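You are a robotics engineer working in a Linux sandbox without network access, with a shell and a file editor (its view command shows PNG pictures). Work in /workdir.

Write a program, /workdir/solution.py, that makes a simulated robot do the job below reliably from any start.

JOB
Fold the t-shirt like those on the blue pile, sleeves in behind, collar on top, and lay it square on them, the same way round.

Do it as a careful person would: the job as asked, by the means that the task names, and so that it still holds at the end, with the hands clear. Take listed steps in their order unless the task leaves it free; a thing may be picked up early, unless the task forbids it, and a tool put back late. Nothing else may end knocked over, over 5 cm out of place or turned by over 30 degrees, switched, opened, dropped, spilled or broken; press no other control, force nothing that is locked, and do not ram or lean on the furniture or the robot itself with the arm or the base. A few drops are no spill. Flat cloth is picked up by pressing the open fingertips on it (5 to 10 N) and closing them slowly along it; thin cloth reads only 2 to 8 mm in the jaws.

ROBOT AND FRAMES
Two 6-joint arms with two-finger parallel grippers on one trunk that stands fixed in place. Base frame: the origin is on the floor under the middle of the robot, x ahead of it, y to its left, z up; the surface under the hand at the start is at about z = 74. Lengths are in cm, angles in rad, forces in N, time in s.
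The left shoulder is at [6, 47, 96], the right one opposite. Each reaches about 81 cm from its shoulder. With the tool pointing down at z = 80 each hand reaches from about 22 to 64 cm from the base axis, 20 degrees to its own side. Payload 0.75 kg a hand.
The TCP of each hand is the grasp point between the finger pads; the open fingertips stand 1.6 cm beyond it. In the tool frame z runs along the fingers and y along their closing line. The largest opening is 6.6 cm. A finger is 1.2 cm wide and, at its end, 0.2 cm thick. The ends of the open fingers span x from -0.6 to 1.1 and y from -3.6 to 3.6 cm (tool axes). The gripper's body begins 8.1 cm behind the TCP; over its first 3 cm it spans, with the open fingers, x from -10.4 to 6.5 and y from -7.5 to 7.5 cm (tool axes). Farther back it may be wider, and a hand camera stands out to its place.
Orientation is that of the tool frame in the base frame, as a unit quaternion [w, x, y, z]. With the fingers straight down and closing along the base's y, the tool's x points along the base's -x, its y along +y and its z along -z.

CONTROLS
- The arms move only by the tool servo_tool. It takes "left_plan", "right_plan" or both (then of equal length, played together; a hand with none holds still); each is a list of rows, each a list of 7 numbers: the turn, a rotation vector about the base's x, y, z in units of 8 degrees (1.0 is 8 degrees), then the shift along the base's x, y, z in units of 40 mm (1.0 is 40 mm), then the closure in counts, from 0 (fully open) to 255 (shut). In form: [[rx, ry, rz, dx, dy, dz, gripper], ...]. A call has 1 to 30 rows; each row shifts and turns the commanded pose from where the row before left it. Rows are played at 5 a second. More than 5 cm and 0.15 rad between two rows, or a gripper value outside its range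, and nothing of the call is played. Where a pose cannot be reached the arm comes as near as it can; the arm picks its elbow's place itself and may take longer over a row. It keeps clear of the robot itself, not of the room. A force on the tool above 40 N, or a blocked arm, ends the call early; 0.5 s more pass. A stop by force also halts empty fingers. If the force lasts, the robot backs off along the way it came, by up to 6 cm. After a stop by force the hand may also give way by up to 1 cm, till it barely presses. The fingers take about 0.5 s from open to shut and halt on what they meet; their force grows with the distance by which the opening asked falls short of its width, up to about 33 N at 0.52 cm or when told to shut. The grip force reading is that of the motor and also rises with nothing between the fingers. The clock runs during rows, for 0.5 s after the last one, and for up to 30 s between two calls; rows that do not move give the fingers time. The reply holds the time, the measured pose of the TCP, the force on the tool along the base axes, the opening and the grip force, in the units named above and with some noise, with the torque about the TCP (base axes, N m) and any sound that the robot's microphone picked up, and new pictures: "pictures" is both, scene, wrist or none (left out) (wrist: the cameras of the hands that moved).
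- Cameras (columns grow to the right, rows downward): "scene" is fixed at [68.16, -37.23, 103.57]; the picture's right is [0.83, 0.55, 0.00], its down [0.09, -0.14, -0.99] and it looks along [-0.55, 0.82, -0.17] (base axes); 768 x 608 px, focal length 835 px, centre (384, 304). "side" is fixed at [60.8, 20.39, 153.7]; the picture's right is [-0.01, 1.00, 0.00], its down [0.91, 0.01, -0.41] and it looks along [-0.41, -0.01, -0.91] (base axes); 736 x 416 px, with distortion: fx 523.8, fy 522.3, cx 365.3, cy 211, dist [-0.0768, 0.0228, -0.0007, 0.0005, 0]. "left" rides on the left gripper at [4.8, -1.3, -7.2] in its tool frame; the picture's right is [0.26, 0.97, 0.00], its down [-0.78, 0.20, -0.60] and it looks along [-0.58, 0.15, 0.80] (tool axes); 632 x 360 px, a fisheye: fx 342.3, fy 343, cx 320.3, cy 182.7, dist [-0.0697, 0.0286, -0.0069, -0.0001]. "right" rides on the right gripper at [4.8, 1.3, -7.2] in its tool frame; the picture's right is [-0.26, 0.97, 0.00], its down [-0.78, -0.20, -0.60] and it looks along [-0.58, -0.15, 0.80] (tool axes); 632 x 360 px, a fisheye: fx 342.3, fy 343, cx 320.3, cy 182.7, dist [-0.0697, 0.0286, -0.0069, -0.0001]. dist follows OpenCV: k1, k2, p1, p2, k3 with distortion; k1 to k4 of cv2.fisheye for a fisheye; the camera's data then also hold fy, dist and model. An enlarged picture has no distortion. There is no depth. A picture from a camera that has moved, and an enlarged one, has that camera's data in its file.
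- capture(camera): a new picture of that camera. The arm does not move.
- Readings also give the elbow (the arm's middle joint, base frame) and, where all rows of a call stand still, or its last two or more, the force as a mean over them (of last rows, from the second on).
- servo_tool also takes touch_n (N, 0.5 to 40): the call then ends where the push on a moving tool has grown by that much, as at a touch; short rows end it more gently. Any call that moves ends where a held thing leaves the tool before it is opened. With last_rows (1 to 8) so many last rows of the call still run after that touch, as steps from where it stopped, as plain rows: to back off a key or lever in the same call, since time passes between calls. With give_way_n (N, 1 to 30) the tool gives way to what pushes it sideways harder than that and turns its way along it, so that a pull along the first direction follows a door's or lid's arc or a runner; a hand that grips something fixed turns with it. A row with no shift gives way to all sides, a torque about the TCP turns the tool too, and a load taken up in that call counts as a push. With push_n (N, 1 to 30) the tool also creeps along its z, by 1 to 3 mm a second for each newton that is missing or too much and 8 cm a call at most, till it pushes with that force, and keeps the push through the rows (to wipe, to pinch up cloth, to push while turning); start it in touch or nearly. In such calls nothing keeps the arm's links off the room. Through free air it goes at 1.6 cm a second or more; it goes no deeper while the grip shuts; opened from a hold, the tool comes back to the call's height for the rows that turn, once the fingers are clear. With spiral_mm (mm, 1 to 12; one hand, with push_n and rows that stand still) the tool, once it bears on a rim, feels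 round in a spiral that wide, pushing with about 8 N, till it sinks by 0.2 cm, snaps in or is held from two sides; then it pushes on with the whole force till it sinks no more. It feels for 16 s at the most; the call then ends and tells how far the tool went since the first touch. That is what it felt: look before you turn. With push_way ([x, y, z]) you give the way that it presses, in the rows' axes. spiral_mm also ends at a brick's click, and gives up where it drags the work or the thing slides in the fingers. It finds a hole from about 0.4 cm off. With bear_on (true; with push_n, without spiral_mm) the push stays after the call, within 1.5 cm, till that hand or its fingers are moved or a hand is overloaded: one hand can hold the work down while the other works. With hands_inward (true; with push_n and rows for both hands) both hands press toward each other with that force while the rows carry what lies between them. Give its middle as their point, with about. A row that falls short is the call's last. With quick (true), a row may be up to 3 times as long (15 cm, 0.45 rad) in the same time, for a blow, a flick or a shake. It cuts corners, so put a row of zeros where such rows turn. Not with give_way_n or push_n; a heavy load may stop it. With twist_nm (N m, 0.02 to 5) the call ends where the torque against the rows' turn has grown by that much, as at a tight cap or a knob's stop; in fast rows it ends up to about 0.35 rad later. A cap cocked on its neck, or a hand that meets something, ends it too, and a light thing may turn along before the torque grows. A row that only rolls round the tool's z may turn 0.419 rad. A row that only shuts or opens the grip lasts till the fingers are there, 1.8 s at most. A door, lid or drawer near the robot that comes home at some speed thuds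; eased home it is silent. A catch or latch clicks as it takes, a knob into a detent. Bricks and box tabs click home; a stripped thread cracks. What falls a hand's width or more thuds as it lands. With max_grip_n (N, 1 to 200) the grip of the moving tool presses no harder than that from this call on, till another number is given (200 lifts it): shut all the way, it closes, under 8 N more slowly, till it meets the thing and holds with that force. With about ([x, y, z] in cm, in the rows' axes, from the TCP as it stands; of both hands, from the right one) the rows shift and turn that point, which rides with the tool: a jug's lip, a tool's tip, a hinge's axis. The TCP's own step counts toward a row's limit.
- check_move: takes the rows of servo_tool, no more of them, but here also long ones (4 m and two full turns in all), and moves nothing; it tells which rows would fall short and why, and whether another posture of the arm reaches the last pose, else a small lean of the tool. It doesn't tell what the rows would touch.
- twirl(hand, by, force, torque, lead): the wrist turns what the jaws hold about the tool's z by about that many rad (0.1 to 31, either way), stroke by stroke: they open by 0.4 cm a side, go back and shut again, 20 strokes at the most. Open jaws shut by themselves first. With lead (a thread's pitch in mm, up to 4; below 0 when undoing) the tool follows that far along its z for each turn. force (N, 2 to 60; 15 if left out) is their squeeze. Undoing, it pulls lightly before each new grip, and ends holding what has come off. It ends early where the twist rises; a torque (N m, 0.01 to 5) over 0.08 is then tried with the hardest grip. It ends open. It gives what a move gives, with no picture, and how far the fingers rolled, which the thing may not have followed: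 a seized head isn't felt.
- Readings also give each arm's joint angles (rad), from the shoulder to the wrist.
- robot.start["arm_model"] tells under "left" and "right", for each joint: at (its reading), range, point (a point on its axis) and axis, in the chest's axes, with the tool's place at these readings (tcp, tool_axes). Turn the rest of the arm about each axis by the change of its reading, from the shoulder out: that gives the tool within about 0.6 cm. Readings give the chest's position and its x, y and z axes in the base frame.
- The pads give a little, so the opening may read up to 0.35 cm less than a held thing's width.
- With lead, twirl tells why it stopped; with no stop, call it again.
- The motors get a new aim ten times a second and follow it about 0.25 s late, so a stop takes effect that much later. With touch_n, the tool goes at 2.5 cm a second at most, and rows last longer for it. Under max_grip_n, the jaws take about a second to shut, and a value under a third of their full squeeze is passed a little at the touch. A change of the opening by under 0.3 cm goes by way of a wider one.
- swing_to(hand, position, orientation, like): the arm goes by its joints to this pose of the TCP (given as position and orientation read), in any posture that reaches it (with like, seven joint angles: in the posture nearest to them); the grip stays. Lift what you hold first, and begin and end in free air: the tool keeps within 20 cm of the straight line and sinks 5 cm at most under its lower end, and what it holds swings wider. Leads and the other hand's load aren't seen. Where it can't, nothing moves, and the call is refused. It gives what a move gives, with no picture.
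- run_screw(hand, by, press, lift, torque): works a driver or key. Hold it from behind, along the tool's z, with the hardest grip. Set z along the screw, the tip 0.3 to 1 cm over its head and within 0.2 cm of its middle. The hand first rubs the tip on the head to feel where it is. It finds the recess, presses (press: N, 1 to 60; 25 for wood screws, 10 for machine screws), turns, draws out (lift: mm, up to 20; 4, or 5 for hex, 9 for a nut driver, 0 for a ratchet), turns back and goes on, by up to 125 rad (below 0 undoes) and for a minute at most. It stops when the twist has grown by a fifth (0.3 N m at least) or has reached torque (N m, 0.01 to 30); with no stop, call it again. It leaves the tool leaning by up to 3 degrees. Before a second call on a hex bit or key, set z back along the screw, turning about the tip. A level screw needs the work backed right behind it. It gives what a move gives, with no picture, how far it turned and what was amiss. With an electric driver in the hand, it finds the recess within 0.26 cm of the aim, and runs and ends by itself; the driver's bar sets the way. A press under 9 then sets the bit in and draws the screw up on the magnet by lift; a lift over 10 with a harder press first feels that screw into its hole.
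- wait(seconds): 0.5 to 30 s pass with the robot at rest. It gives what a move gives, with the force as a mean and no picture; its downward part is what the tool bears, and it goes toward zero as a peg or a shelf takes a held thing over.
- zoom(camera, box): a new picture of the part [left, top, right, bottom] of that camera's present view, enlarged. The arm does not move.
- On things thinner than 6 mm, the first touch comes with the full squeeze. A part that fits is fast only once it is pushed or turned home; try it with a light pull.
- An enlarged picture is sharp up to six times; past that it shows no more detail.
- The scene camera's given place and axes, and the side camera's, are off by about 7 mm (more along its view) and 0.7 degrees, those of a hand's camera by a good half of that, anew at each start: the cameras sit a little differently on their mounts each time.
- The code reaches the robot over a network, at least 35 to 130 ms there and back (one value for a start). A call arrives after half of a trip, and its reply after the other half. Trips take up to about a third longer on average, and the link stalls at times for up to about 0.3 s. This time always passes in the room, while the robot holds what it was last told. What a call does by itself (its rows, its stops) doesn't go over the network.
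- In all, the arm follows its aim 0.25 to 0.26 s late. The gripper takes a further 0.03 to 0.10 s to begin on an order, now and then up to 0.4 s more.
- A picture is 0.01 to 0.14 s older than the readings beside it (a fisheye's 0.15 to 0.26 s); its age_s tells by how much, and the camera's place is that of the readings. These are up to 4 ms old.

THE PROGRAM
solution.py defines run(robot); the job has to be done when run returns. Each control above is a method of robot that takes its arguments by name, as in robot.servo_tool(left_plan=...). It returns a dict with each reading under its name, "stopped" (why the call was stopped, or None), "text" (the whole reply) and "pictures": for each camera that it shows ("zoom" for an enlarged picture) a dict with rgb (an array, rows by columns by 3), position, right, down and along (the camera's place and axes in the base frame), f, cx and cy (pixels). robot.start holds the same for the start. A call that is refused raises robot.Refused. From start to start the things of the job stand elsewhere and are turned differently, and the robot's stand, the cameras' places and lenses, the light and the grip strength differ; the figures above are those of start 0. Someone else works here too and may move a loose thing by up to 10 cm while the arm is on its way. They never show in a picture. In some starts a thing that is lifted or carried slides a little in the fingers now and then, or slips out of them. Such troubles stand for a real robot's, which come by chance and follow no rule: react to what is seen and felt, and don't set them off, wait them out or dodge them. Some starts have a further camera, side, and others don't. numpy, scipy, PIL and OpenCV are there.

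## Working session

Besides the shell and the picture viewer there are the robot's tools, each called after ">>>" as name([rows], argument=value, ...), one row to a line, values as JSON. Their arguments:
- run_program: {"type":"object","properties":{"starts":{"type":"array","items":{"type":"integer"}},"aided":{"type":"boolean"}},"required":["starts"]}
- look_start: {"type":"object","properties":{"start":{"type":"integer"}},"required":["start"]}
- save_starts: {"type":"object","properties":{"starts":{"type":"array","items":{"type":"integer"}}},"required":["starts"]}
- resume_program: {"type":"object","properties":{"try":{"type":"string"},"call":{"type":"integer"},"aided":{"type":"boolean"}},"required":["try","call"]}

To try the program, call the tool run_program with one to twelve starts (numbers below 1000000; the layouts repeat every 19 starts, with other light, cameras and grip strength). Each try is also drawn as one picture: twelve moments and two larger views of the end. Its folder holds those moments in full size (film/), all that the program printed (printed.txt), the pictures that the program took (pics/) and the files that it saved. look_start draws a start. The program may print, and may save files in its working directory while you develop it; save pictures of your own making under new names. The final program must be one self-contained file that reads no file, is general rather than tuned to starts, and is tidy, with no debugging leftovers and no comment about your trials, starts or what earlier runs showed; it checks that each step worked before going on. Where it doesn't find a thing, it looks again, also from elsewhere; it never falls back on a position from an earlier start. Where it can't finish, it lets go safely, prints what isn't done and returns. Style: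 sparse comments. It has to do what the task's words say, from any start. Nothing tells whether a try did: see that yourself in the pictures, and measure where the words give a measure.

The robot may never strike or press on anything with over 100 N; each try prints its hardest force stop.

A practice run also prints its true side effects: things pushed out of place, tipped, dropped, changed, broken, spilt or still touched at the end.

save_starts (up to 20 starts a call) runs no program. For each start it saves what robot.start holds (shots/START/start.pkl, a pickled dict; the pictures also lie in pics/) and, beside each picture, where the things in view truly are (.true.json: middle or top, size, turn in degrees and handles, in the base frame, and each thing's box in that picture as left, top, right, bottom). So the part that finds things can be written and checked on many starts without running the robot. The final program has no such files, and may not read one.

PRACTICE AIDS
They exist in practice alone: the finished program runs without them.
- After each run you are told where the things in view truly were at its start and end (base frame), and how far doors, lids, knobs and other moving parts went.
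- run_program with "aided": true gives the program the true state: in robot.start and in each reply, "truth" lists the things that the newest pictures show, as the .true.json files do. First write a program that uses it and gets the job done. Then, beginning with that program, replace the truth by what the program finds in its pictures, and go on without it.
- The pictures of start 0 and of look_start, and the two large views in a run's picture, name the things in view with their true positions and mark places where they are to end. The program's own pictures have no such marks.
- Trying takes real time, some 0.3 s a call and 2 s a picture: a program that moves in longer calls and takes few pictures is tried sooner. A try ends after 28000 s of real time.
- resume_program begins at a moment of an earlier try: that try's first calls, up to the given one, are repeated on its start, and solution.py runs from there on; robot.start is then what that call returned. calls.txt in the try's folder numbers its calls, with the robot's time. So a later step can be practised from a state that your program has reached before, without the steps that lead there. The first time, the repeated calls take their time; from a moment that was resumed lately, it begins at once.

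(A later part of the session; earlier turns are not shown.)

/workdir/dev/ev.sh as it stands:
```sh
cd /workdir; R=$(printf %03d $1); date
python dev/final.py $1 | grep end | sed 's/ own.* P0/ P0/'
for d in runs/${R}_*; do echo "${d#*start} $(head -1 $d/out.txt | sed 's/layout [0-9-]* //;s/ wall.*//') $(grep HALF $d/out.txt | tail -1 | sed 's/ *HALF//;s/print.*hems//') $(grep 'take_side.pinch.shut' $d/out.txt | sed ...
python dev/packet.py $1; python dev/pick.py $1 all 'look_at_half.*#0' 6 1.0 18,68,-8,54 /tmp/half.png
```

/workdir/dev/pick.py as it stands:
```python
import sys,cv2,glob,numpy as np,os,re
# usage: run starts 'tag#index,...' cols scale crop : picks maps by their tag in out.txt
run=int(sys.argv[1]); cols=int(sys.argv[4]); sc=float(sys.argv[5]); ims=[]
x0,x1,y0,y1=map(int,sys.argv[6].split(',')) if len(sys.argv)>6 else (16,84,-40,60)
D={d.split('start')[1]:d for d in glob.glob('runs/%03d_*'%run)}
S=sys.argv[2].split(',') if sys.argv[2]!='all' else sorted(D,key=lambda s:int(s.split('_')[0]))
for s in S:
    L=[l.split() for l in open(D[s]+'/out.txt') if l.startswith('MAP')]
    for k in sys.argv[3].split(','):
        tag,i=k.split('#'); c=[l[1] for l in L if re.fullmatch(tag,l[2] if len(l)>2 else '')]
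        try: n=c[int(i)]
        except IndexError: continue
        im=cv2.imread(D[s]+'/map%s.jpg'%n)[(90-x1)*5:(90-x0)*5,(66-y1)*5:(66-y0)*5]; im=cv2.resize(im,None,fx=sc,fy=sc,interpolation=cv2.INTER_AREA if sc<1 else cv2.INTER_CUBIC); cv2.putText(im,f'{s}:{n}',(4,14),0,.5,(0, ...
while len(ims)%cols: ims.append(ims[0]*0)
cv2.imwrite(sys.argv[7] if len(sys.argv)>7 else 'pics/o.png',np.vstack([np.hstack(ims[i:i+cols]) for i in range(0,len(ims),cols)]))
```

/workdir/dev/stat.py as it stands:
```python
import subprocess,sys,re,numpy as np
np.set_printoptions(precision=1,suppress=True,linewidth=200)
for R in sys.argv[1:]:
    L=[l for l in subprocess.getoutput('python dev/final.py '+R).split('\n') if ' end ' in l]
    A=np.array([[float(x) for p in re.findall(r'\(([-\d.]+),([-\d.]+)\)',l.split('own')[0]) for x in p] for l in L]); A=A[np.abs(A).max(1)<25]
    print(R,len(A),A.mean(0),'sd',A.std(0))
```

```bash
cd /workdir && sh dev/ev.sh 22; python dev/stat.py 22; grep -h SIDE runs/022_*/out.txt; grep -v '^    P\|glide\|approach' runs/022_start176/out.txt | sed -n '/SHOULDER/,$p' | cut -c1-190 | grep -v 'slide\|seen' | head -90
```

```text
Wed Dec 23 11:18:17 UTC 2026
 171  end (15.0,14.1) (-19.1,13.2) (-18.6,-15.2) (16.5,-13.9) neck (16.9,0.0) z0.2 top 3.7 P0 0.6/2 P1 1.6/3
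 172  end (15.6,14.3) (-16.8,14.1) (-18.2,-14.0) (17.1,-12.5) neck (17.6,-0.1) z0.2 top 4.0 P0 0.3/1 P1 0.9/2
 174  end (14.7,13.9) (-17.2,14.5) (-19.8,-14.8) (15.7,-13.1) neck (16.2,0.6) z0.2 top 4.1 P0 0.4/0 P1 1.6/1
 175  end (15.4,14.5) (-17.3,12.3) (-17.1,-15.0) (17.3,-13.2) neck (17.9,0.1) z0.2 top 3.5 P0 1.7/0 P1 1.4/1
 177  end (13.2,14.9) (-18.3,13.2) (-18.6,-14.2) (14.3,-13.5) neck (15.1,0.7) z0.2 top 3.1 P0 0.4/1 P1 0.9/0
 179  end (13.2,15.7) (-17.9,14.0) (-19.3,-13.8) (15.5,-13.1) neck (15.9,0.1) z0.2 top 3.8 P0 0.5/4 P1 1.5/5
 181  end (14.7,16.3) (-17.2,14.2) (-17.9,-14.6) (16.1,-13.0) neck (17.2,0.7) z0.2 top 3.3 P0 0.9/4 P1 2.1/6
 184  end (13.1,14.7) (-15.8,15.7) (-20.1,-14.4) (15.2,-13.2) neck (15.2,-1.5) z0.2 top 3.6 P0 0.7/3 P1 0.5/3
 186  end (13.8,16.5) (-17.2,13.4) (-18.8,-13.7) (17.2,-13.0) neck (17.2,0.4) z0.2 top 3.8 P0 0.5/1 P1 2.4/4
 187  end (14.1,15.4) (-19.0,12.3) (-18.7,-15.0) (16.3,-13.4) neck (16.6,-0.2) z0.2 top 3.9 P0 1.1/4 P1 0.3/5
 189  end (15.4,14.3) (-16.5,15.2) (-18.2,-15.4) (15.4,-14.5) neck (16.8,-0.1) z0.2 top 3.5 P0 2.3/-1 P1 1.8/-3
171 None below 14.7 skew -0.9 [12.5+23.3j 13.2-23.3j] l0.74 r0.73 
172 None below 14.6 skew -4.2 [14.3+19.8j 14. -25.8j] l0.68 r0.71 
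174 None below 13.8 skew -2.6 [16.6+20.7j 14.4-25.3j] l0.72 r0.72 
175 None below 13.9 skew -1.7 [15.1+18.j 15. -23.7j] l0.74 r0.76 
176 None below 14.5 skew -3.6 [13.9+22.j 13.3-24.9j] l1.25 r1.47 
 STOP None ['left hand out of reach, approached as far as the arm can: row 1 (row 1: joint 2 at its end (1 is at the shoulder); short by 0.6 cm and 
 STOP stopped in row 4 (right hand): the held thing left the tool; the commanded pose is now the measured one []
 TROUBLE fold_sides.carry.check_hold._t ('the shirt slipped out of a hand',)
177 None below 12.9 skew -0.4 [13.2+19.9j 15.2-19.8j] l0.68 r0.7 
179 None below 13.4 skew -5.3 [14.2+18.j 12.8-26.3j] l0.55 r0.63 
181 None below 13.3 skew -2.2 [17.7+21.j 14.4-25.6j] l0.62 r0.76 
184 None below 13.4 skew -2.5 [13.6+16.9j 15.4-26.5j] l0.69 r0.79 
186 None below 14.3 skew -5.3 [17.3+17.6j 12.7-20.3j] l0.68 r0.87 
187 None below 14.2 skew -1.8 [16.6+21.2j 12.4-20.3j] l0.63 r0.78 
189 None below 14.0 skew 0.1 [15.2+21.4j 16.1-21.4j] l0.42 r0.8 l0.55 
 STOP stopped in row 23 (right hand): the force on the tool passed its limit at 40 N (the readings are from after the stop); the commanded pose is n
 TROUBLE slide.stroke.stroke.glide.glide._t ('a move was stopped: stopped in row 23 (right hand): the force on the tool passed its limit at 40 N (th
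22 11 [ 14.4  15.  -17.5  13.8 -18.7 -14.6  16.1 -13.3  16.6   0.1] sd [0.9 0.8 1.  1.  0.8 0.6 0.9 0.5 0.9 0.6]
SIDE fold -14.4 shoulder 19.6 hem 13.6 pinch [-12.1  12.1]
SIDE fold -13.6 shoulder 20.1 hem 15.8 pinch [-11.3  13.3]
SIDE fold -13.5 shoulder 19.9 hem 16.0 pinch [-11.2  13.5]
SIDE fold -12.7 shoulder 19.7 hem 17.1 pinch [-10.4  14.6]
SIDE fold -13.6 shoulder 19.4 hem 15.0 pinch [-11.3  12.5]
SIDE fold -12.3 shoulder 19.6 hem 17.9 pinch [-10.   15.4]
SIDE fold -12.4 shoulder 18.6 hem 17.5 pinch [-10.1  14.6]
SIDE fold -13.1 shoulder 20.0 hem 16.3 pinch [-10.8  13.8]
SIDE fold -12.3 shoulder 18.5 hem 17.7 pinch [-10.   14.5]
SIDE fold -12.8 shoulder 19.8 hem 17.4 pinch [-10.5  14.9]
SIDE fold -13.5 shoulder 19.7 hem 15.5 pinch [-11.2  13. ]
SIDE fold -13.9 shoulder 20.1 hem 14.8 pinch [-10.8  12.6]
   SHOULDER right [23.8 +7.9j 19.4+17.4j 18.2+19.7j 17.4+21.4j]
31 take_shoulders.take.pinch.press.settle t=33/126 r p=[ 63.5 -15.    0. ] yaw=70 ln=26 err=[-0.7 -0.4 -0.3] F=[-9. -4.  3.] op=4.51
    T centre=[47.8,11.4,74.7] corners=[[71.6,20.9,76.9],[32.9,41.9,75.4],[29.1,-14.4,75.3],[65.8,-16.2,74.6]] top_z=77.8 own_corners=[[49.0,22.1,76.7],[32.5,40.2,74.2],[41.1,2.6,77.1],[59.4,
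33 take_shoulders.take.pinch.press t=34/153 r p=[ 63.7 -14.8  -0.1] yaw=70 ln=27 err=[-0.5 -0.2  0.3] F=[-10.  -4.   6.] op=4.54
    T centre=[47.9,11.4,74.7] corners=[[70.6,22.2,76.5],[31.2,40.6,74.3],[29.1,-14.4,75.3],[65.8,-16.2,74.6]] top_z=77.8 own_corners=[[49.0,22.1,76.7],[32.5,40.2,74.2],[41.1,2.6,77.1],[59.5,
35 take_shoulders.take.pinch.shut t=41/353 r p=[ 63.8 -14.4  -0. ] yaw=71 ln=27 err=[-0.4  0.2  0.4] F=[-10.  -4.   6.] op=0.35
    T centre=[48.5,11.0,74.7] corners=[[71.9,21.3,76.5],[32.9,41.9,75.4],[31.0,-15.8,75.3],[62.9,-18.0,74.1]] top_z=77.8 own_corners=[[49.3,21.9,76.6],[32.5,40.2,74.2],[42.0,1.7,77.1],[60.6,
37 take_shoulders.drag t=42/397 r p=[ 68.6 -12.3   1.4] yaw=75 ln=37 err=[-0.8 -0.1 -0.5] F=[-9. -5.  4.] op=0.35
    T centre=[50.5,10.7,74.7] corners=[[73.1,23.1,75.9],[31.0,40.7,74.3],[35.8,-17.8,75.5],[67.8,-16.4,75.2]] top_z=78.1 own_corners=[[50.1,21.3,76.6],[32.3,40.1,74.2],[44.8,0.7,77.1],[64.6,
    T centre=[50.6,10.7,74.7] corners=[[73.1,23.1,75.9],[31.0,40.7,74.3],[35.9,-17.9,75.5],[67.9,-16.4,75.2]] top_z=78.1 own_corners=[[50.1,21.3,76.6],[32.3,40.1,74.2],[44.8,0.7,77.1],[64.7,
    T centre=[50.6,10.7,74.7] corners=[[73.1,23.1,75.9],[31.0,40.6,74.3],[35.9,-17.9,75.5],[67.9,-16.4,75.2]] top_z=78.1 own_corners=[[50.1,21.3,76.6],[32.3,40.1,74.2],[44.9,0.7,77.1],[64.7,
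MAP 3 take_shoulders.bare_shoulder.look_at_shoulder.find.shirt
   tip (1.1-7.2j) extent 23.0 43.4
47 take_shoulders.bare_shoulder.open_sleeve.settle t=53/657 l p=[42.4  1.1  2.3] yaw=3 ln=4 err=[-0.4  0.3 -0.2] F=[-5.  6.  1.] op=4.51
    T centre=[50.6,10.7,74.7] corners=[[73.1,23.1,75.9],[31.0,40.6,74.3],[35.9,-17.9,75.5],[67.9,-16.4,75.2]] top_z=78.1 own_corners=[[50.1,21.3,76.6],[32.3,40.1,74.2],[44.9,0.7,77.1],[64.8,
49 take_shoulders.bare_shoulder.open_sleeve.shut t=64/833 l p=[42.5  1.1  1.8] yaw=3 ln=4 err=[-0.3  0.3 -0.6] F=[ 3. -3.  1.] op=0.26
    T centre=[50.6,10.7,74.7] corners=[[73.1,23.2,75.9],[31.0,40.6,74.3],[36.0,-17.9,75.4],[68.0,-16.4,75.1]] top_z=78.1 own_corners=[[50.2,21.3,76.6],[32.2,40.1,74.2],[44.8,1.1,76.8],[64.8,
51 take_shoulders.bare_shoulder.open_sleeve t=68/880 l p=[22.4 -6.8  9.3] yaw=5 ln=4 err=[-0.1  0.6 -0.3] F=[-3.  9.  1.] op=0.26
52 take_shoulders.bare_shoulder.open_sleeve t=69/891 l p=[22.4 -7.   9.9] yaw=5 ln=4 err=[ 0.   0.4 -0.7] F=[-2.  6. -0.] op=3.01
53 take_shoulders.bare_shoulder.open_sleeve.rise t=70/904 l p=[22.6 -7.6 20.8] yaw=6 ln=7 err=[ 0.3  0.2 -1.9] F=[-0.  0. -2.] op=3.01
    T centre=[48.5,9.6,74.6] corners=[[73.1,22.0,75.9],[30.2,40.1,74.3],[18.3,-6.2,74.9],[67.2,-17.0,74.4]] top_z=78.0 own_corners=[[49.5,20.4,76.6],[31.4,39.4,74.2],[18.8,-4.8,76.7],[64.9,-
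    T centre=[48.5,9.6,74.6] corners=[[73.1,22.0,75.9],[30.2,40.1,74.3],[18.3,-6.2,74.9],[67.2,-17.1,74.4]] top_z=78.0 own_corners=[[49.5,20.4,76.6],[31.4,39.4,74.2],[18.8,-4.8,76.7],[64.9,-
    T centre=[48.5,9.6,74.6] corners=[[73.1,22.0,75.9],[30.2,40.1,74.3],[18.3,-6.2,74.9],[67.2,-17.1,74.4]] top_z=78.0 own_corners=[[49.5,20.4,76.6],[31.4,39.4,74.2],[18.8,-4.8,76.7],[64.9,-
MAP 4 take_shoulders.bare_shoulder.look_at_shoulder.find.shirt
   tip None extent 22.9 42.9
   SHOULDER left [23.5 -7.7j 19.3-17.2j 18.4-19.5j 17.9-21.2j]
62 take_shoulders.take.pinch.press.settle t=80/1048 l p=[ 30.4 -15.5   1.5] yaw=81 ln=30 err=[-0.3  0.2  0.2] F=[-4.  8.  7.] op=4.51
    T centre=[48.5,9.5,74.6] corners=[[73.1,22.0,75.9],[30.2,40.1,74.3],[18.1,-6.8,74.1],[67.2,-17.1,74.4]] top_z=78.0 own_corners=[[49.5,20.4,76.6],[31.4,39.4,74.2],[18.0,-5.6,76.3],[64.9,-
64 take_shoulders.take.pinch.shut t=84/1104 l p=[ 30.7 -15.6   1.5] yaw=81 ln=31 err=[-0.   0.1  0.3] F=[-1.  3.  6.] op=0.32
    T centre=[48.5,9.3,74.6] corners=[[73.0,21.9,75.9],[30.2,40.1,74.3],[16.8,-9.5,72.3],[58.6,-21.5,74.3]] top_z=78.1 own_corners=[[49.5,20.3,76.6],[31.4,39.4,74.2],[17.5,-10.3,73.2],[64.9,
66 fold_across.carry t=86/1145 l p=[ 30.8 -11.5  16.2] yaw=82 ln=17 err=[ 0.1  0.3 -2.6] F=[ 1. -0. -4.] op=0.32
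66 fold_across.carry t=86/1145 r p=[64.7 -8.7 16. ] yaw=78 ln=36 err=[-0.3 -0.1 -2.4] F=[11.  8. -1.] op=0.35
    T centre=[48.0,9.4,78.0] corners=[[71.8,21.2,76.5],[30.2,40.1,74.3],[25.3,-12.1,74.5],[56.3,-19.4,87.5]] top_z=91.1 own_corners=[[49.0,19.7,76.5],[31.4,39.4,74.2],[27.6,-13.5,75.9],[58.4
70 fold_across.carry t=94/1278 l p=[24.8 42.6 64.7] yaw=-2 ln=43 err=[ 0.1 -0.1  0.3] F=[-1.  1. -7.] op=0.32
70 fold_across.carry t=94/1278 r p=[25.5  6.1 65.1] yaw=3 ln=82 err=[ 0.4  1.3 -1.1] F=[2. 9. 7.] op=0.35
    T centre=[26.6,25.4,114.5] corners=[[32.2,4.0,79.2],[28.6,48.7,85.4],[23.1,47.4,118.8],[22.9,5.2,138.5]] top_z=139.8 own_corners=[[31.0,3.2,79.1],[28.4,48.5,80.0],[24.0,44.0,124.5],[27.7
73 fold_across.carry t=99/1343 l p=[62.1 42.2 29.9] yaw=0 ln=16 err=[-0.2 -0.5 -0.4] F=[-9. -0. -4.] op=0.32
73 fold_across.carry t=99/1343 r p=[62.   5.  30.2] yaw=5 ln=68 err=[-0.3  0.1 -0.9] F=[-8. -8. -2.] op=0.35
    T centre=[58.2,23.5,85.5] corners=[[68.2,1.3,85.7],[64.7,47.9,86.3],[33.8,46.9,74.8],[35.1,1.0,74.8]] top_z=105.4 own_corners=[[36.3,0.2,74.8],[34.2,45.8,74.2],[61.3,43.8,89.8],[68.9,9.2
76 fold_across.carry t=103/1395 l p=[31.6 42.6  2. ] yaw=5 ln=3 err=[ 0.1 -0.   0.8] F=[ 1. -0.  2.] op=0.32
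76 fold_across.carry t=103/1395 r p=[31.5  4.9  1.6] yaw=3 ln=4 err=[ 0.1 -0.2  0.5] F=[2. 3. 2.] op=0.35
    T centre=[45.4,23.3,74.9] corners=[[59.8,-1.4,75.0],[61.4,47.6,75.5],[33.2,47.2,74.7],[28.3,4.9,75.9]] top_z=77.6 own_corners=[[34.0,0.3,74.2],[33.5,46.1,74.2],[43.0,45.3,74.5],[45.2,8.6
81 fold_across t=105/1422 l p=[30.8 42.7  2.4] yaw=5 ln=3 err=[-0.2  0.1  0.2] F=[ 4.  0. -4.] op=4.48
81 fold_across t=105/1422 r p=[30.9  4.5  1.2] yaw=3 ln=4 err=[ 0.1 -0.6 -0.9] F=[ 3.  8. -2.] op=4.51
    T centre=[45.4,23.3,74.8] corners=[[59.8,-1.4,75.0],[61.4,47.5,75.5],[33.2,47.2,74.7],[33.0,1.1,74.2]] top_z=77.7 own_corners=[[34.0,0.3,74.2],[33.4,46.1,74.2],[43.0,45.3,74.5],[45.2,8.6
84 fold_across.rise t=106/1438 l p=[31.  42.4 22.2] yaw=7 ln=5 err=[-0.3  0.  -0.3] F=[-0. -1. -2.] op=4.48
84 fold_across.rise t=106/1438 r p=[31.2  4.8 20.5] yaw=5 ln=7 err=[ 0.  -0.3 -1.9] F=[ 0.  1. -3.] op=4.51
MAP 5 look_at_half.survey.find.follow.follow.top_shirt
   HALF below 14.6 skew -2.1 print -0.8 axis 1.1 collar [23.2+7.4j 23.1-7.4j] emblem -0.4j hems [14. +21.6j 13.7-24.2j]
GLIDE r31-36 floor -0.0/-0.2(10N) gap 0.6 F5
PLAN 17/-28 miss (-0.7+0.4j) 2 shear 0.6/3
GLIDE r45-45 floor -0.3/-0.2(6N) gap -0.1 F9
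    T centre=[45.4,23.3,74.8] corners=[[59.8,-1.4,75.0],[61.4,47.5,75.5],[33.2,47.2,74.7],[33.0,1.1,74.2]] top_z=77.7 own_corners=[[34.0,0.3,74.2],[33.4,46.1,74.2],[43.0,45.3,74.5],[45.2,8.6
PLAN 7/-16 miss (0.2-0.2j) 4 shear 0.9/2
GLIDE r56-57 floor 0.7/1.4(6N) gap -0.0 F6
    T centre=[46.7,21.3,74.8] corners=[[63.4,-1.7,74.7],[60.3,47.1,75.5],[32.1,44.4,74.8],[34.5,-1.4,75.4]] top_z=77.7 own_corners=[[37.5,-3.1,74.2],[32.4,43.5,74.2],[42.1,43.6,74.5],[48.2,5
PLAN 4/-7 miss (0.2+0.3j) 1 shear 1.1/1
MAP 9 look_at_half.survey.find.follow.follow.top_shirt
   HALF below 14.5 skew -3.6 print 5.2 axis 7.0 collar [22.4+7.5j 22.8-7.5j] emblem -0.7j hems [13.9+22.j  13.3-24.9j]
155 fold_sides.take_side.take_side.pinch.press.settle t=184/1696 l p=[62.2  6.9  1.8] yaw=-188 ln=29 err=[0.  0.4 0.6] F=[-13.  11.   5.] op=6.02
155 fold_sides.take_side.take_side.pinch.press.settle t=184/1696 r p=[38.5  5.7  1.1] yaw=11 ln=23 err=[-0.  -0.5  0.9] F=[-4. -8. 10.] op=5.98
    T centre=[46.7,21.4,74.8] corners=[[63.4,-1.7,74.7],[60.3,47.1,75.5],[32.1,44.4,74.8],[34.8,-0.7,74.8]] top_z=77.8 own_corners=[[37.4,-2.5,74.2],[32.4,43.5,74.2],[42.1,43.6,74.5],[48.3,5
158 fold_sides.take_side.take_side.pinch.press t=185/1722 l p=[62.5  6.7  2.2] yaw=-188 ln=30 err=[0.3 0.1 1.7] F=[-14.  11.   7.] op=6.02
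158 fold_sides.take_side.take_side.pinch.press t=185/1722 r p=[38.7  6.   1.1] yaw=11 ln=24 err=[ 0.2 -0.2  1.5] F=[-5. -9. 14.] op=6.02
    T centre=[46.7,21.4,74.8] corners=[[63.4,-1.7,74.7],[60.3,47.2,75.5],[32.1,44.4,74.8],[35.0,-0.3,74.6]] top_z=77.9 own_corners=[[37.4,-2.2,74.2],[32.4,43.5,74.2],[42.1,43.6,74.5],[48.3,5
161 fold_sides.take_side.take_side.pinch.press t=186/1743 l p=[62.7  6.5  2.3] yaw=-188 ln=31 err=[ 0.5 -0.1  2.6] F=[-13.  11.   8.] op=6.02
    T centre=[46.7,21.4,74.8] corners=[[63.4,-1.7,74.7],[60.3,47.2,75.5],[32.1,44.4,74.8],[35.0,-0.3,74.6]] top_z=77.9 own_corners=[[37.4,-2.2,74.2],[32.4,43.5,74.2],[42.1,43.6,74.5],[48.3,5
163 fold_sides.take_side.take_side.pinch.press t=187/1761 l p=[62.5  6.7  1.5] yaw=-187 ln=31 err=[0. 0. 0.] F=[-6.  6.  6.] op=6.02
165 fold_sides.take_side.take_side.pinch.shut t=190/1843 l p=[62.4  6.8  1.1] yaw=-188 ln=30 err=[-0.1  0.1 -0.3] F=[-2.  2. -0.] op=1.25
165 fold_sides.take_side.take_side.pinch.shut t=190/1843 r p=[38.9  6.3  1.2] yaw=11 ln=24 err=[0. 0. 0.] F=[-1. -1.  5.] op=1.47
   STOP stopped in row 4 (right hand): the held thing left the tool; the commanded pose is now the measured one []
    T centre=[46.7,21.3,74.8] corners=[[63.8,-0.8,75.4],[59.9,47.1,75.5],[31.8,43.7,74.8],[37.0,0.1,74.3]] top_z=78.0 own_corners=[[37.0,0.1,74.3],[32.1,42.8,74.2],[41.8,43.1,74.5],[48.9,5.8
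SIDE fold -13.6 shoulder 19.4 hem 15.0 pinch [-11.3  12.5]
168 fold_sides.carry t=191/1875 l p=[63.7  8.5 10.4] yaw=-184 ln=30 err=[-0.3  0.  -2.5] F=[ 2.  1. -3.] op=0.22
168 fold_sides.carry t=191/1875 r p=[37.8  8.1 10.8] yaw=14 ln=24 err=[ 0.  -0.2 -1.6] F=[ 4. 10. -1.] op=0.0
    T centre=[47.5,21.6,75.4] corners=[[61.4,-1.7,74.6],[59.8,47.2,75.5],[31.8,43.6,74.9],[37.0,-1.7,75.2]] top_z=84.5 own_corners=[[40.0,-3.0,74.2],[32.2,42.7,74.2],[41.8,43.0,74.5],[50.0,5
   TROUBLE fold_sides.carry.check_hold._t ('the shirt slipped out of a hand',)
171 _run_code.<module>.run.run.let_go t=193/1902 l p=[63.8  8.4 11.9] yaw=-185 ln=31 err=[-0.2 -0.1 -2. ] F=[-1.  1. -2.] op=4.03
171 _run_code.<module>.run.run.let_go t=193/1902 r p=[37.9  8.2 12.1] yaw=13 ln=24 err=[ 0.  -0.  -1.3] F=[-1. -3. -2.] op=3.97
172 _run_code.<module>.run.run.let_go.rise t=194/1905 l p=[61.  10.  21.5] yaw=-182 ln=30 err=[ 0.3 -0.4 -1.4] F=[ 9. -6.  0.] op=4.03
172 _run_code.<module>.run.run.let_go.rise t=194/1905 r p=[36.5  5.4 21.4] yaw=15 ln=17 err=[ 0.3  0.6 -1. ] F=[ 7. 12.  1.] op=3.97
GLIDE r37-37 floor -0.1/0.2(8N) gap 2.0 F17
    T centre=[47.5,21.5,74.8] corners=[[65.5,3.5,74.7],[59.8,47.2,75.4],[31.8,43.6,74.9],[36.9,-1.6,75.0]] top_z=78.9 own_corners=[[40.0,-3.0,74.2],[32.2,42.7,74.2],[41.8,43.0,74.5],[50.4,6.
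PLAN 17/43 miss (0.2-2.2j) -2 shear 1.4/5
GLIDE r32-34 floor 0.0/-0.6(7N) gap 0.8 F6
PLAN 6/3 miss (-0.4+0.5j) 1 shear 0.0/4
GLIDE r44-44 floor 0.0/-0.6(7N) gap 0.0 F12
PLAN 5/-2 miss (0.3+0.4j) 2 shear 0.1/3
```

View /tmp/packet.png

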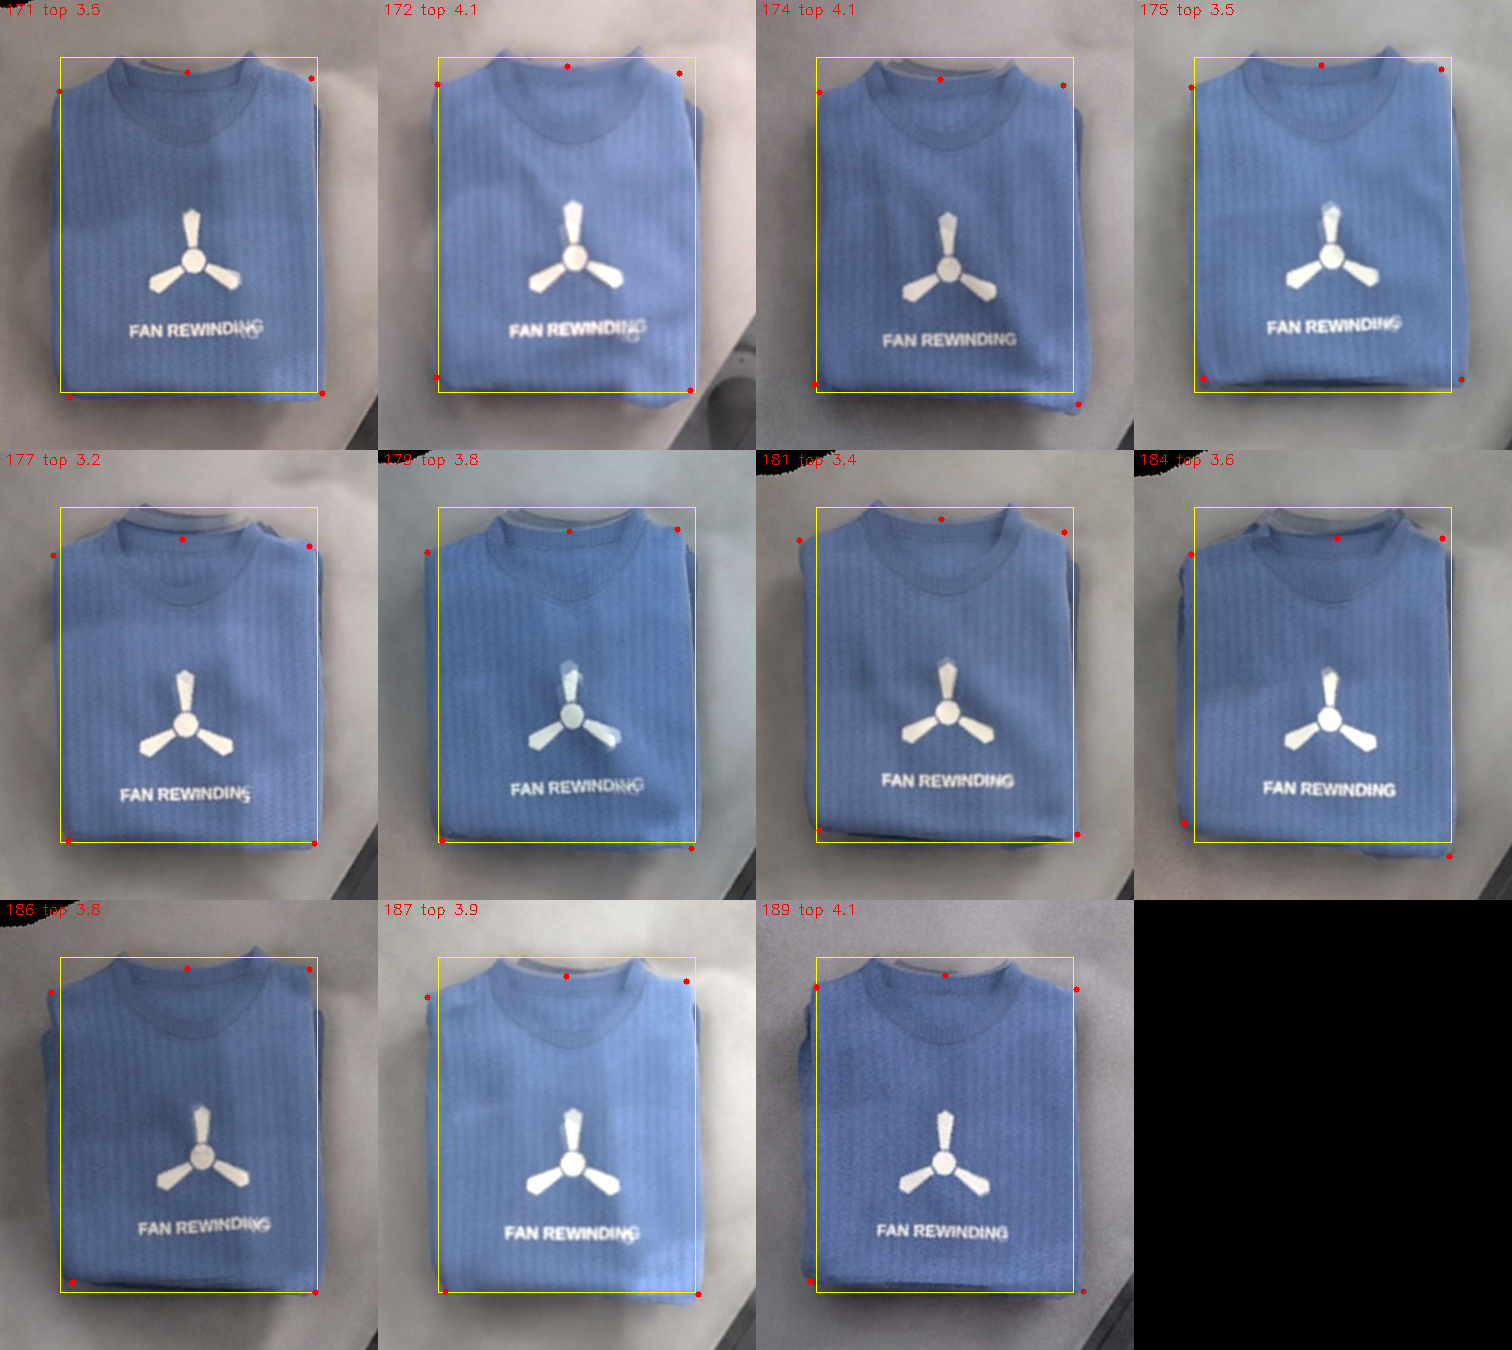

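```bash
cd /workdir && grep -v '^    [PT]' runs/022_start189/out.txt | grep -B6 -A22 'STOP' | grep ' r p=\|STOP' | cut -c1-260; echo; grep -v '^    [PT]' runs/022_start176/out.txt | grep -B3 -A6 'STOP None' | cut -c1-420; grep 'approach.* l p=\|rise.* l p=' runs/022_start176/out.txt | cut -c1-170
```

```text
99 slide.stroke.stroke.glide.glide.feel_table.settle t=113/1312 r p=[ 36.9 -58.3   1.3] yaw=93 ln=17 err=[-0.5  0.7  0.9] F=[-3.  2.  2.] op=6.59
100 slide.stroke.stroke.glide.glide.feel_table t=114/1312 r p=[ 36.9 -58.4   1.1] yaw=93 ln=17 err=[-0.5  0.6  1. ] F=[-2.  1.  2.] op=6.59
101 slide.stroke.stroke.glide.glide.feel_table t=115/1313 r p=[ 37.  -58.4   0.9] yaw=93 ln=17 err=[-0.5  0.6  1. ] F=[-1.  1.  2.] op=6.59
102 slide.stroke.stroke.glide.glide.feel_table t=115/1314 r p=[ 37.  -58.5   0.7] yaw=93 ln=17 err=[-0.4  0.5  1. ] F=[-0.  2.  2.] op=6.59
103 slide.stroke.stroke.glide.glide.feel_table t=116/1315 r p=[ 37.  -58.5   0.5] yaw=93 ln=17 err=[-0.4  0.5  1.1] F=[-4.  2.  7.] op=6.57
104 slide.stroke.stroke.glide.glide t=121/1325 r p=[ 30.8 -28.8   1.4] yaw=34 ln=8 err=[-0.3 -0.1  1. ] F=[ 2.  2. -2.] op=6.59
   STOP stopped in row 23 (right hand): the force on the tool passed its limit at 40 N (the readings are from after the stop); the commanded pose is now the measured one []
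105 slide.stroke.stroke t=122/1326 r p=[ 28.2 -30.8   2.8] yaw=34 ln=7 err=[-0.5 -0.2  0.8] F=[ 2.  1. -4.] op=6.59
107 slide.stroke.stroke.rise t=124/1330 r p=[ 28.  -31.6  22.3] yaw=34 ln=2 err=[-0.5 -0.6  0.2] F=[-0.  1. -2.] op=6.59
112 slide.stroke.stroke.glide.glide.feel_table.approach t=130/1340 r p=[ 50.6 -49.6  25. ] yaw=-55 ln=10 err=[-0.3  0.3  0.9] F=[ 2. -0.  2.] op=6.59
113 slide.stroke.stroke.glide.glide.feel_table.approach t=132/1342 r p=[ 54.3 -49.8   4.6] yaw=-56 ln=18 err=[-0.9  0.   0.8] F=[-6.  0.  1.] op=6.59
114 slide.stroke.stroke.glide.glide.feel_table.settle t=133/1343 r p=[ 55.  -49.9   1.2] yaw=-56 ln=18 err=[-1.1 -0.1  0.8] F=[-8.  1.  2.] op=6.59
115 slide.stroke.stroke.glide.glide.feel_table t=134/1344 r p=[ 55.2 -49.9   1. ] yaw=-56 ln=18 err=[-0.9 -0.1  0.8] F=[-7.  1.  2.] op=6.59
116 slide.stroke.stroke.glide.glide.feel_table t=135/1345 r p=[ 55.2 -49.9   0.7] yaw=-56 ln=18 err=[-0.9 -0.1  0.8] F=[-7.  1.  3.] op=6.59
117 slide.stroke.stroke.glide.glide.feel_table t=135/1345 r p=[ 55.2 -49.9   0.4] yaw=-56 ln=18 err=[-0.9 -0.1  0.7] F=[-7.  0.  3.] op=6.59
118 slide.stroke.stroke.glide.glide.feel_table t=136/1347 r p=[ 55.2 -49.9   0.4] yaw=-56 ln=18 err=[-0.9 -0.1  0.9] F=[-5.  0.  5.] op=6.55
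119 slide.stroke.stroke.glide.glide.feel_table t=137/1348 r p=[ 55.3 -49.9   0.4] yaw=-55 ln=18 err=[-0.8 -0.1  1.2] F=[-8. -1.  8.] op=6.51
120 slide.stroke.stroke.glide.glide t=140/1353 r p=[ 50.3 -44.4   0.4] yaw=-61 ln=17 err=[-0.4 -2.1  0.5] F=[ 8. -4.  2.] op=6.57
121 slide.stroke.stroke t=141/1354 r p=[ 51.4 -44.8   1.9] yaw=-59 ln=17 err=[-0.9  0.1  0.5] F=[-6. -0.  1.] op=6.59
123 slide.stroke.stroke.rise t=142/1358 r p=[ 47.7 -45.3  22.3] yaw=-58 ln=8 err=[-0.3  0.1  0.2] F=[ 6. -0. -1.] op=6.59

158 fold_sides.take_side.take_side.pinch.press t=185/1722 r p=[38.7  6.   1.1] yaw=11 ln=24 err=[ 0.2 -0.2  1.5] F=[-5. -9. 14.] op=6.02
161 fold_sides.take_side.take_side.pinch.press t=186/1743 l p=[62.7  6.5  2.3] yaw=-188 ln=31 err=[ 0.5 -0.1  2.6] F=[-13.  11.   8.] op=6.02
163 fold_sides.take_side.take_side.pinch.press t=187/1761 l p=[62.5  6.7  1.5] yaw=-187 ln=31 err=[0. 0. 0.] F=[-6.  6.  6.] op=6.02
   STOP None ['left hand out of reach, approached as far as the arm can: row 1 (row 1: joint 2 at its end (1 is at the shoulder); short by 0.6 cm and 0.0 rad)']
165 fold_sides.take_side.take_side.pinch.shut t=190/1843 l p=[62.4  6.8  1.1] yaw=-188 ln=30 err=[-0.1  0.1 -0.3] F=[-2.  2. -0.] op=1.25
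165 fold_sides.take_side.take_side.pinch.shut t=190/1843 r p=[38.9  6.3  1.2] yaw=11 ln=24 err=[0. 0. 0.] F=[-1. -1.  5.] op=1.47
   STOP stopped in row 4 (right hand): the held thing left the tool; the commanded pose is now the measured one []
SIDE fold -13.6 shoulder 19.4 hem 15.0 pinch [-11.3  12.5]
168 fold_sides.carry t=191/1875 l p=[63.7  8.5 10.4] yaw=-184 ln=30 err=[-0.3  0.  -2.5] F=[ 2.  1. -3.] op=0.22
168 fold_sides.carry t=191/1875 r p=[37.8  8.1 10.8] yaw=14 ln=24 err=[ 0.  -0.2 -1.6] F=[ 4. 10. -1.] op=0.0
45 take_shoulders.bare_shoulder.open_sleeve.approach t=50/604 l p=[40.1  3.9 24.5] yaw=3 ln=6 err=[-0.   0.2 -0.2] F=[-5.  6. -2.] op=4.51
46 take_shoulders.bare_shoulder.open_sleeve.approach t=52/639 l p=[42.3  1.2  6. ] yaw=3 ln=4 err=[-0.3  0.2 -0.2] F=[-3.  4.  1.] op=4.51
53 take_shoulders.bare_shoulder.open_sleeve.rise t=70/904 l p=[22.6 -7.6 20.8] yaw=6 ln=7 err=[ 0.3  0.2 -1.9] F=[-0.  0. -2.] op=3.01
60 take_shoulders.take.pinch.press.approach t=78/1008 l p=[ 30.5 -15.3  24.1] yaw=83 ln=34 err=[ 0.1  0.4 -0.7] F=[-4.  8. -3.] op=4.51
61 take_shoulders.take.pinch.press.approach t=79/1032 l p=[ 30.3 -15.    4.7] yaw=81 ln=30 err=[-0.2  0.3 -0.3] F=[-2.  5.  2.] op=4.51
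84 fold_across.rise t=106/1438 l p=[31.  42.4 22.2] yaw=7 ln=5 err=[-0.3  0.  -0.3] F=[-0. -1. -2.] op=4.48
153 fold_sides.take_side.take_side.pinch.press.approach t=182/1676 l p=[58.6  9.4 24.3] yaw=-186 ln=28 err=[ 0.   0.3 -0.5] F=[-5.  3. -1.] op=6.02
154 fold_sides.take_side.take_side.pinch.press.approach t=183/1679 l p=[61.4  7.6  4.6] yaw=-188 ln=28 err=[-0.4  0.5 -0.5] F=[-8.  6.  1.] op=6.02
172 _run_code.<module>.run.run.let_go.rise t=194/1905 l p=[61.  10.  21.5] yaw=-182 ln=30 err=[ 0.3 -0.4 -1.4] F=[ 9. -6.  0.] op=4.03
```

```bash
cd /workdir && grep -h 'left the tool' runs/0[12]*/out.txt | cut -c1-100 | wc -l; grep -B1 'left the tool' runs/01[3-9]*/out.txt runs/02*/out.txt | cut -c1-200; grep 'glide.glide t=\|feel_table t=' runs/022_start176/out.txt | cut -c1-170 | head -30
```

```text
8
runs/016_start97/out.txt-75 fold_across.carry t=85/786 r p=[ 53.9 -10.6  49.9] yaw=45 ln=55 err=[ 0.   0.2 -0. ] F=[3. 1. 2.] op=0.0
runs/016_start97/out.txt:   STOP stopped in row 13 (right hand): the held thing left the tool; the commanded pose is now the measured one []
runs/016_start97/out.txt-    T centre=[29.9,23.6,90.5] corners=[[47.6,24.8,77.3],[31.9,39.2,75.0],[18.0,24.4,74.3],[28.6,11.8,112.5]] top_z=124.2 own_corners=[[39.0,23.9,75.3],[32.3,38.2,74.2],[24.7,2
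runs/016_start97/out.txt:   TROUBLE fold_across.carry._t ('a move was stopped: stopped in row 13 (right hand): the held thing left the tool; the commanded pose is now the measured one',)
--
runs/022_start176/out.txt-165 fold_sides.take_side.take_side.pinch.shut t=190/1843 r p=[38.9  6.3  1.2] yaw=11 ln=24 err=[0. 0. 0.] F=[-1. -1.  5.] op=1.47
runs/022_start176/out.txt:   STOP stopped in row 4 (right hand): the held thing left the tool; the commanded pose is now the measured one []
100 slide.stroke.stroke.glide.glide.feel_table t=122/1466 r p=[ 36.7 -58.8   1. ] yaw=81 ln=13 err=[-0.5  0.1  0.6] F=[-3.  1.  3.] op=6.37
101 slide.stroke.stroke.glide.glide.feel_table t=123/1466 r p=[ 36.7 -58.8   0.7] yaw=81 ln=13 err=[-0.5  0.1  0.6] F=[-3.  1.  3.] op=6.37
102 slide.stroke.stroke.glide.glide.feel_table t=124/1467 r p=[ 36.7 -58.9   0.5] yaw=81 ln=13 err=[-0.5  0.   0.6] F=[-2.  2.  2.] op=6.37
103 slide.stroke.stroke.glide.glide.feel_table t=124/1468 r p=[ 36.7 -58.8   0.2] yaw=81 ln=13 err=[-0.5  0.1  0.7] F=[-4.  2.  2.] op=6.37
104 slide.stroke.stroke.glide.glide.feel_table t=126/1469 r p=[ 36.7 -58.9   0.2] yaw=82 ln=13 err=[-0.5  0.   0.8] F=[-6.  1. 10.] op=6.5
105 slide.stroke.stroke.glide.glide t=130/1477 r p=[ 39.  -35.7   0.8] yaw=53 ln=13 err=[-0.7 -0.5  0.4] F=[-4. -2.  2.] op=6.59
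114 slide.stroke.stroke.glide.glide.feel_table t=141/1492 r p=[ 63.  -48.1   1. ] yaw=-37 ln=6 err=[-0.6 -0.3  0. ] F=[-10.  -0.   1.] op=6.59
115 slide.stroke.stroke.glide.glide.feel_table t=142/1493 r p=[ 63.1 -48.1   0.9] yaw=-37 ln=6 err=[-0.5 -0.3  0.2] F=[-5.  1.  2.] op=6.59
116 slide.stroke.stroke.glide.glide.feel_table t=142/1494 r p=[ 63.  -48.1   0.5] yaw=-37 ln=6 err=[-0.6 -0.3  0. ] F=[-11.  -1.   2.] op=6.59
117 slide.stroke.stroke.glide.glide.feel_table t=143/1495 r p=[ 63.1 -48.1   0.3] yaw=-37 ln=6 err=[-0.5 -0.3  0. ] F=[-12.   1.   2.] op=6.59
118 slide.stroke.stroke.glide.glide.feel_table t=144/1496 r p=[ 63.1 -48.1   0.1] yaw=-37 ln=6 err=[-0.4 -0.3  0.1] F=[-9.  1.  2.] op=6.59
119 slide.stroke.stroke.glide.glide.feel_table t=145/1497 r p=[ 63.2 -48.1  -0. ] yaw=-37 ln=6 err=[-0.4 -0.3  0.2] F=[-6.  0.  4.] op=6.59
120 slide.stroke.stroke.glide.glide.feel_table t=145/1498 r p=[ 63.2 -48.1  -0. ] yaw=-37 ln=6 err=[-0.4 -0.3  0.5] F=[-5. -1.  6.] op=6.59
121 slide.stroke.stroke.glide.glide t=148/1508 r p=[ 50.9 -43.6  -0.2] yaw=-53 ln=13 err=[-0.1 -1.3 -0.2] F=[ 8. -3. -0.] op=6.59
132 slide.stroke.stroke.glide.glide.feel_table t=160/1566 r p=[39.8 -0.3  1. ] yaw=-49 ln=19 err=[-0.1 -0.4 -0.1] F=[4. 8. 6.] op=6.56
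133 slide.stroke.stroke.glide.glide t=162/1613 r p=[45.  -5.8  1. ] yaw=-55 ln=19 err=[-1.   0.5  0.2] F=[-4. -4.  2.] op=6.59
176 put_pile_back.slide.stroke.stroke.glide.glide.feel_table t=199/1910 r p=[57.6 -5.4  1.6] yaw=35 ln=19 err=[0.1 0.2 0.9] F=[ 0. -0.  2.] op=6.56
177 put_pile_back.slide.stroke.stroke.glide.glide.feel_table t=200/1916 r p=[57.5 -5.5  1.1] yaw=35 ln=18 err=[-0.   0.1  0.6] F=[-4. -4.  2.] op=6.56
178 put_pile_back.slide.stroke.stroke.glide.glide.feel_table t=200/1921 r p=[57.4 -5.6  0.3] yaw=35 ln=20 err=[-0.1  0.   0.1] F=[4. 6. 5.] op=6.56
179 put_pile_back.slide.stroke.stroke.glide.glide.feel_table t=201/1922 r p=[57.4 -5.5  0.3] yaw=35 ln=20 err=[-0.1  0.1  0.3] F=[3. 4. 8.] op=6.56
180 put_pile_back.slide.stroke.stroke.glide.glide t=206/1938 r p=[ 36.2 -23.6   2.1] yaw=79 ln=15 err=[0.2 2.  1.6] F=[ 5. 11. 12.] op=6.56
191 put_pile_back.slide.stroke.stroke.glide.glide.feel_table t=221/1963 r p=[ 35.5 -58.3   0.8] yaw=79 ln=15 err=[-0.3  1.   1.1] F=[-3.  2.  2.] op=6.56
192 put_pile_back.slide.stroke.stroke.glide.glide.feel_table t=222/1963 r p=[ 35.5 -58.3   0.6] yaw=79 ln=14 err=[-0.3  1.   1.2] F=[-3.  1.  4.] op=6.56
193 put_pile_back.slide.stroke.stroke.glide.glide.feel_table t=223/1964 r p=[ 35.5 -58.3   0.3] yaw=79 ln=14 err=[-0.3  1.   1.1] F=[-3.  2.  3.] op=6.56
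194 put_pile_back.slide.stroke.stroke.glide.glide.feel_table t=223/1965 r p=[ 35.5 -58.4   0.2] yaw=79 ln=14 err=[-0.3  1.   1.3] F=[-5.  2.  7.] op=6.53
195 put_pile_back.slide.stroke.stroke.glide.glide t=226/1970 r p=[ 39.9 -50.4   1. ] yaw=81 ln=14 err=[-0.4  0.3  1.1] F=[-5. -1.  3.] op=6.56
206 put_pile_back.slide.stroke.stroke.glide.glide.feel_table t=241/1993 r p=[ 46.3 -19.4   1.1] yaw=81 ln=18 err=[-0.4  0.3  0.8] F=[-6. -4.  2.] op=6.56
207 put_pile_back.slide.stroke.stroke.glide.glide.feel_table t=242/1994 r p=[ 46.3 -19.4   0.8] yaw=81 ln=18 err=[-0.4  0.3  0.8] F=[-5. -4.  1.] op=6.56
208 put_pile_back.slide.stroke.stroke.glide.glide.feel_table t=242/1995 r p=[ 46.4 -19.3   0.7] yaw=81 ln=17 err=[-0.3  0.4  0.9] F=[-3. -2.  2.] op=6.56
209 put_pile_back.slide.stroke.stroke.glide.glide.feel_table t=243/1996 r p=[ 46.4 -19.3   0.5] yaw=81 ln=17 err=[-0.3  0.4  1. ] F=[-3. -2.  2.] op=6.56
```

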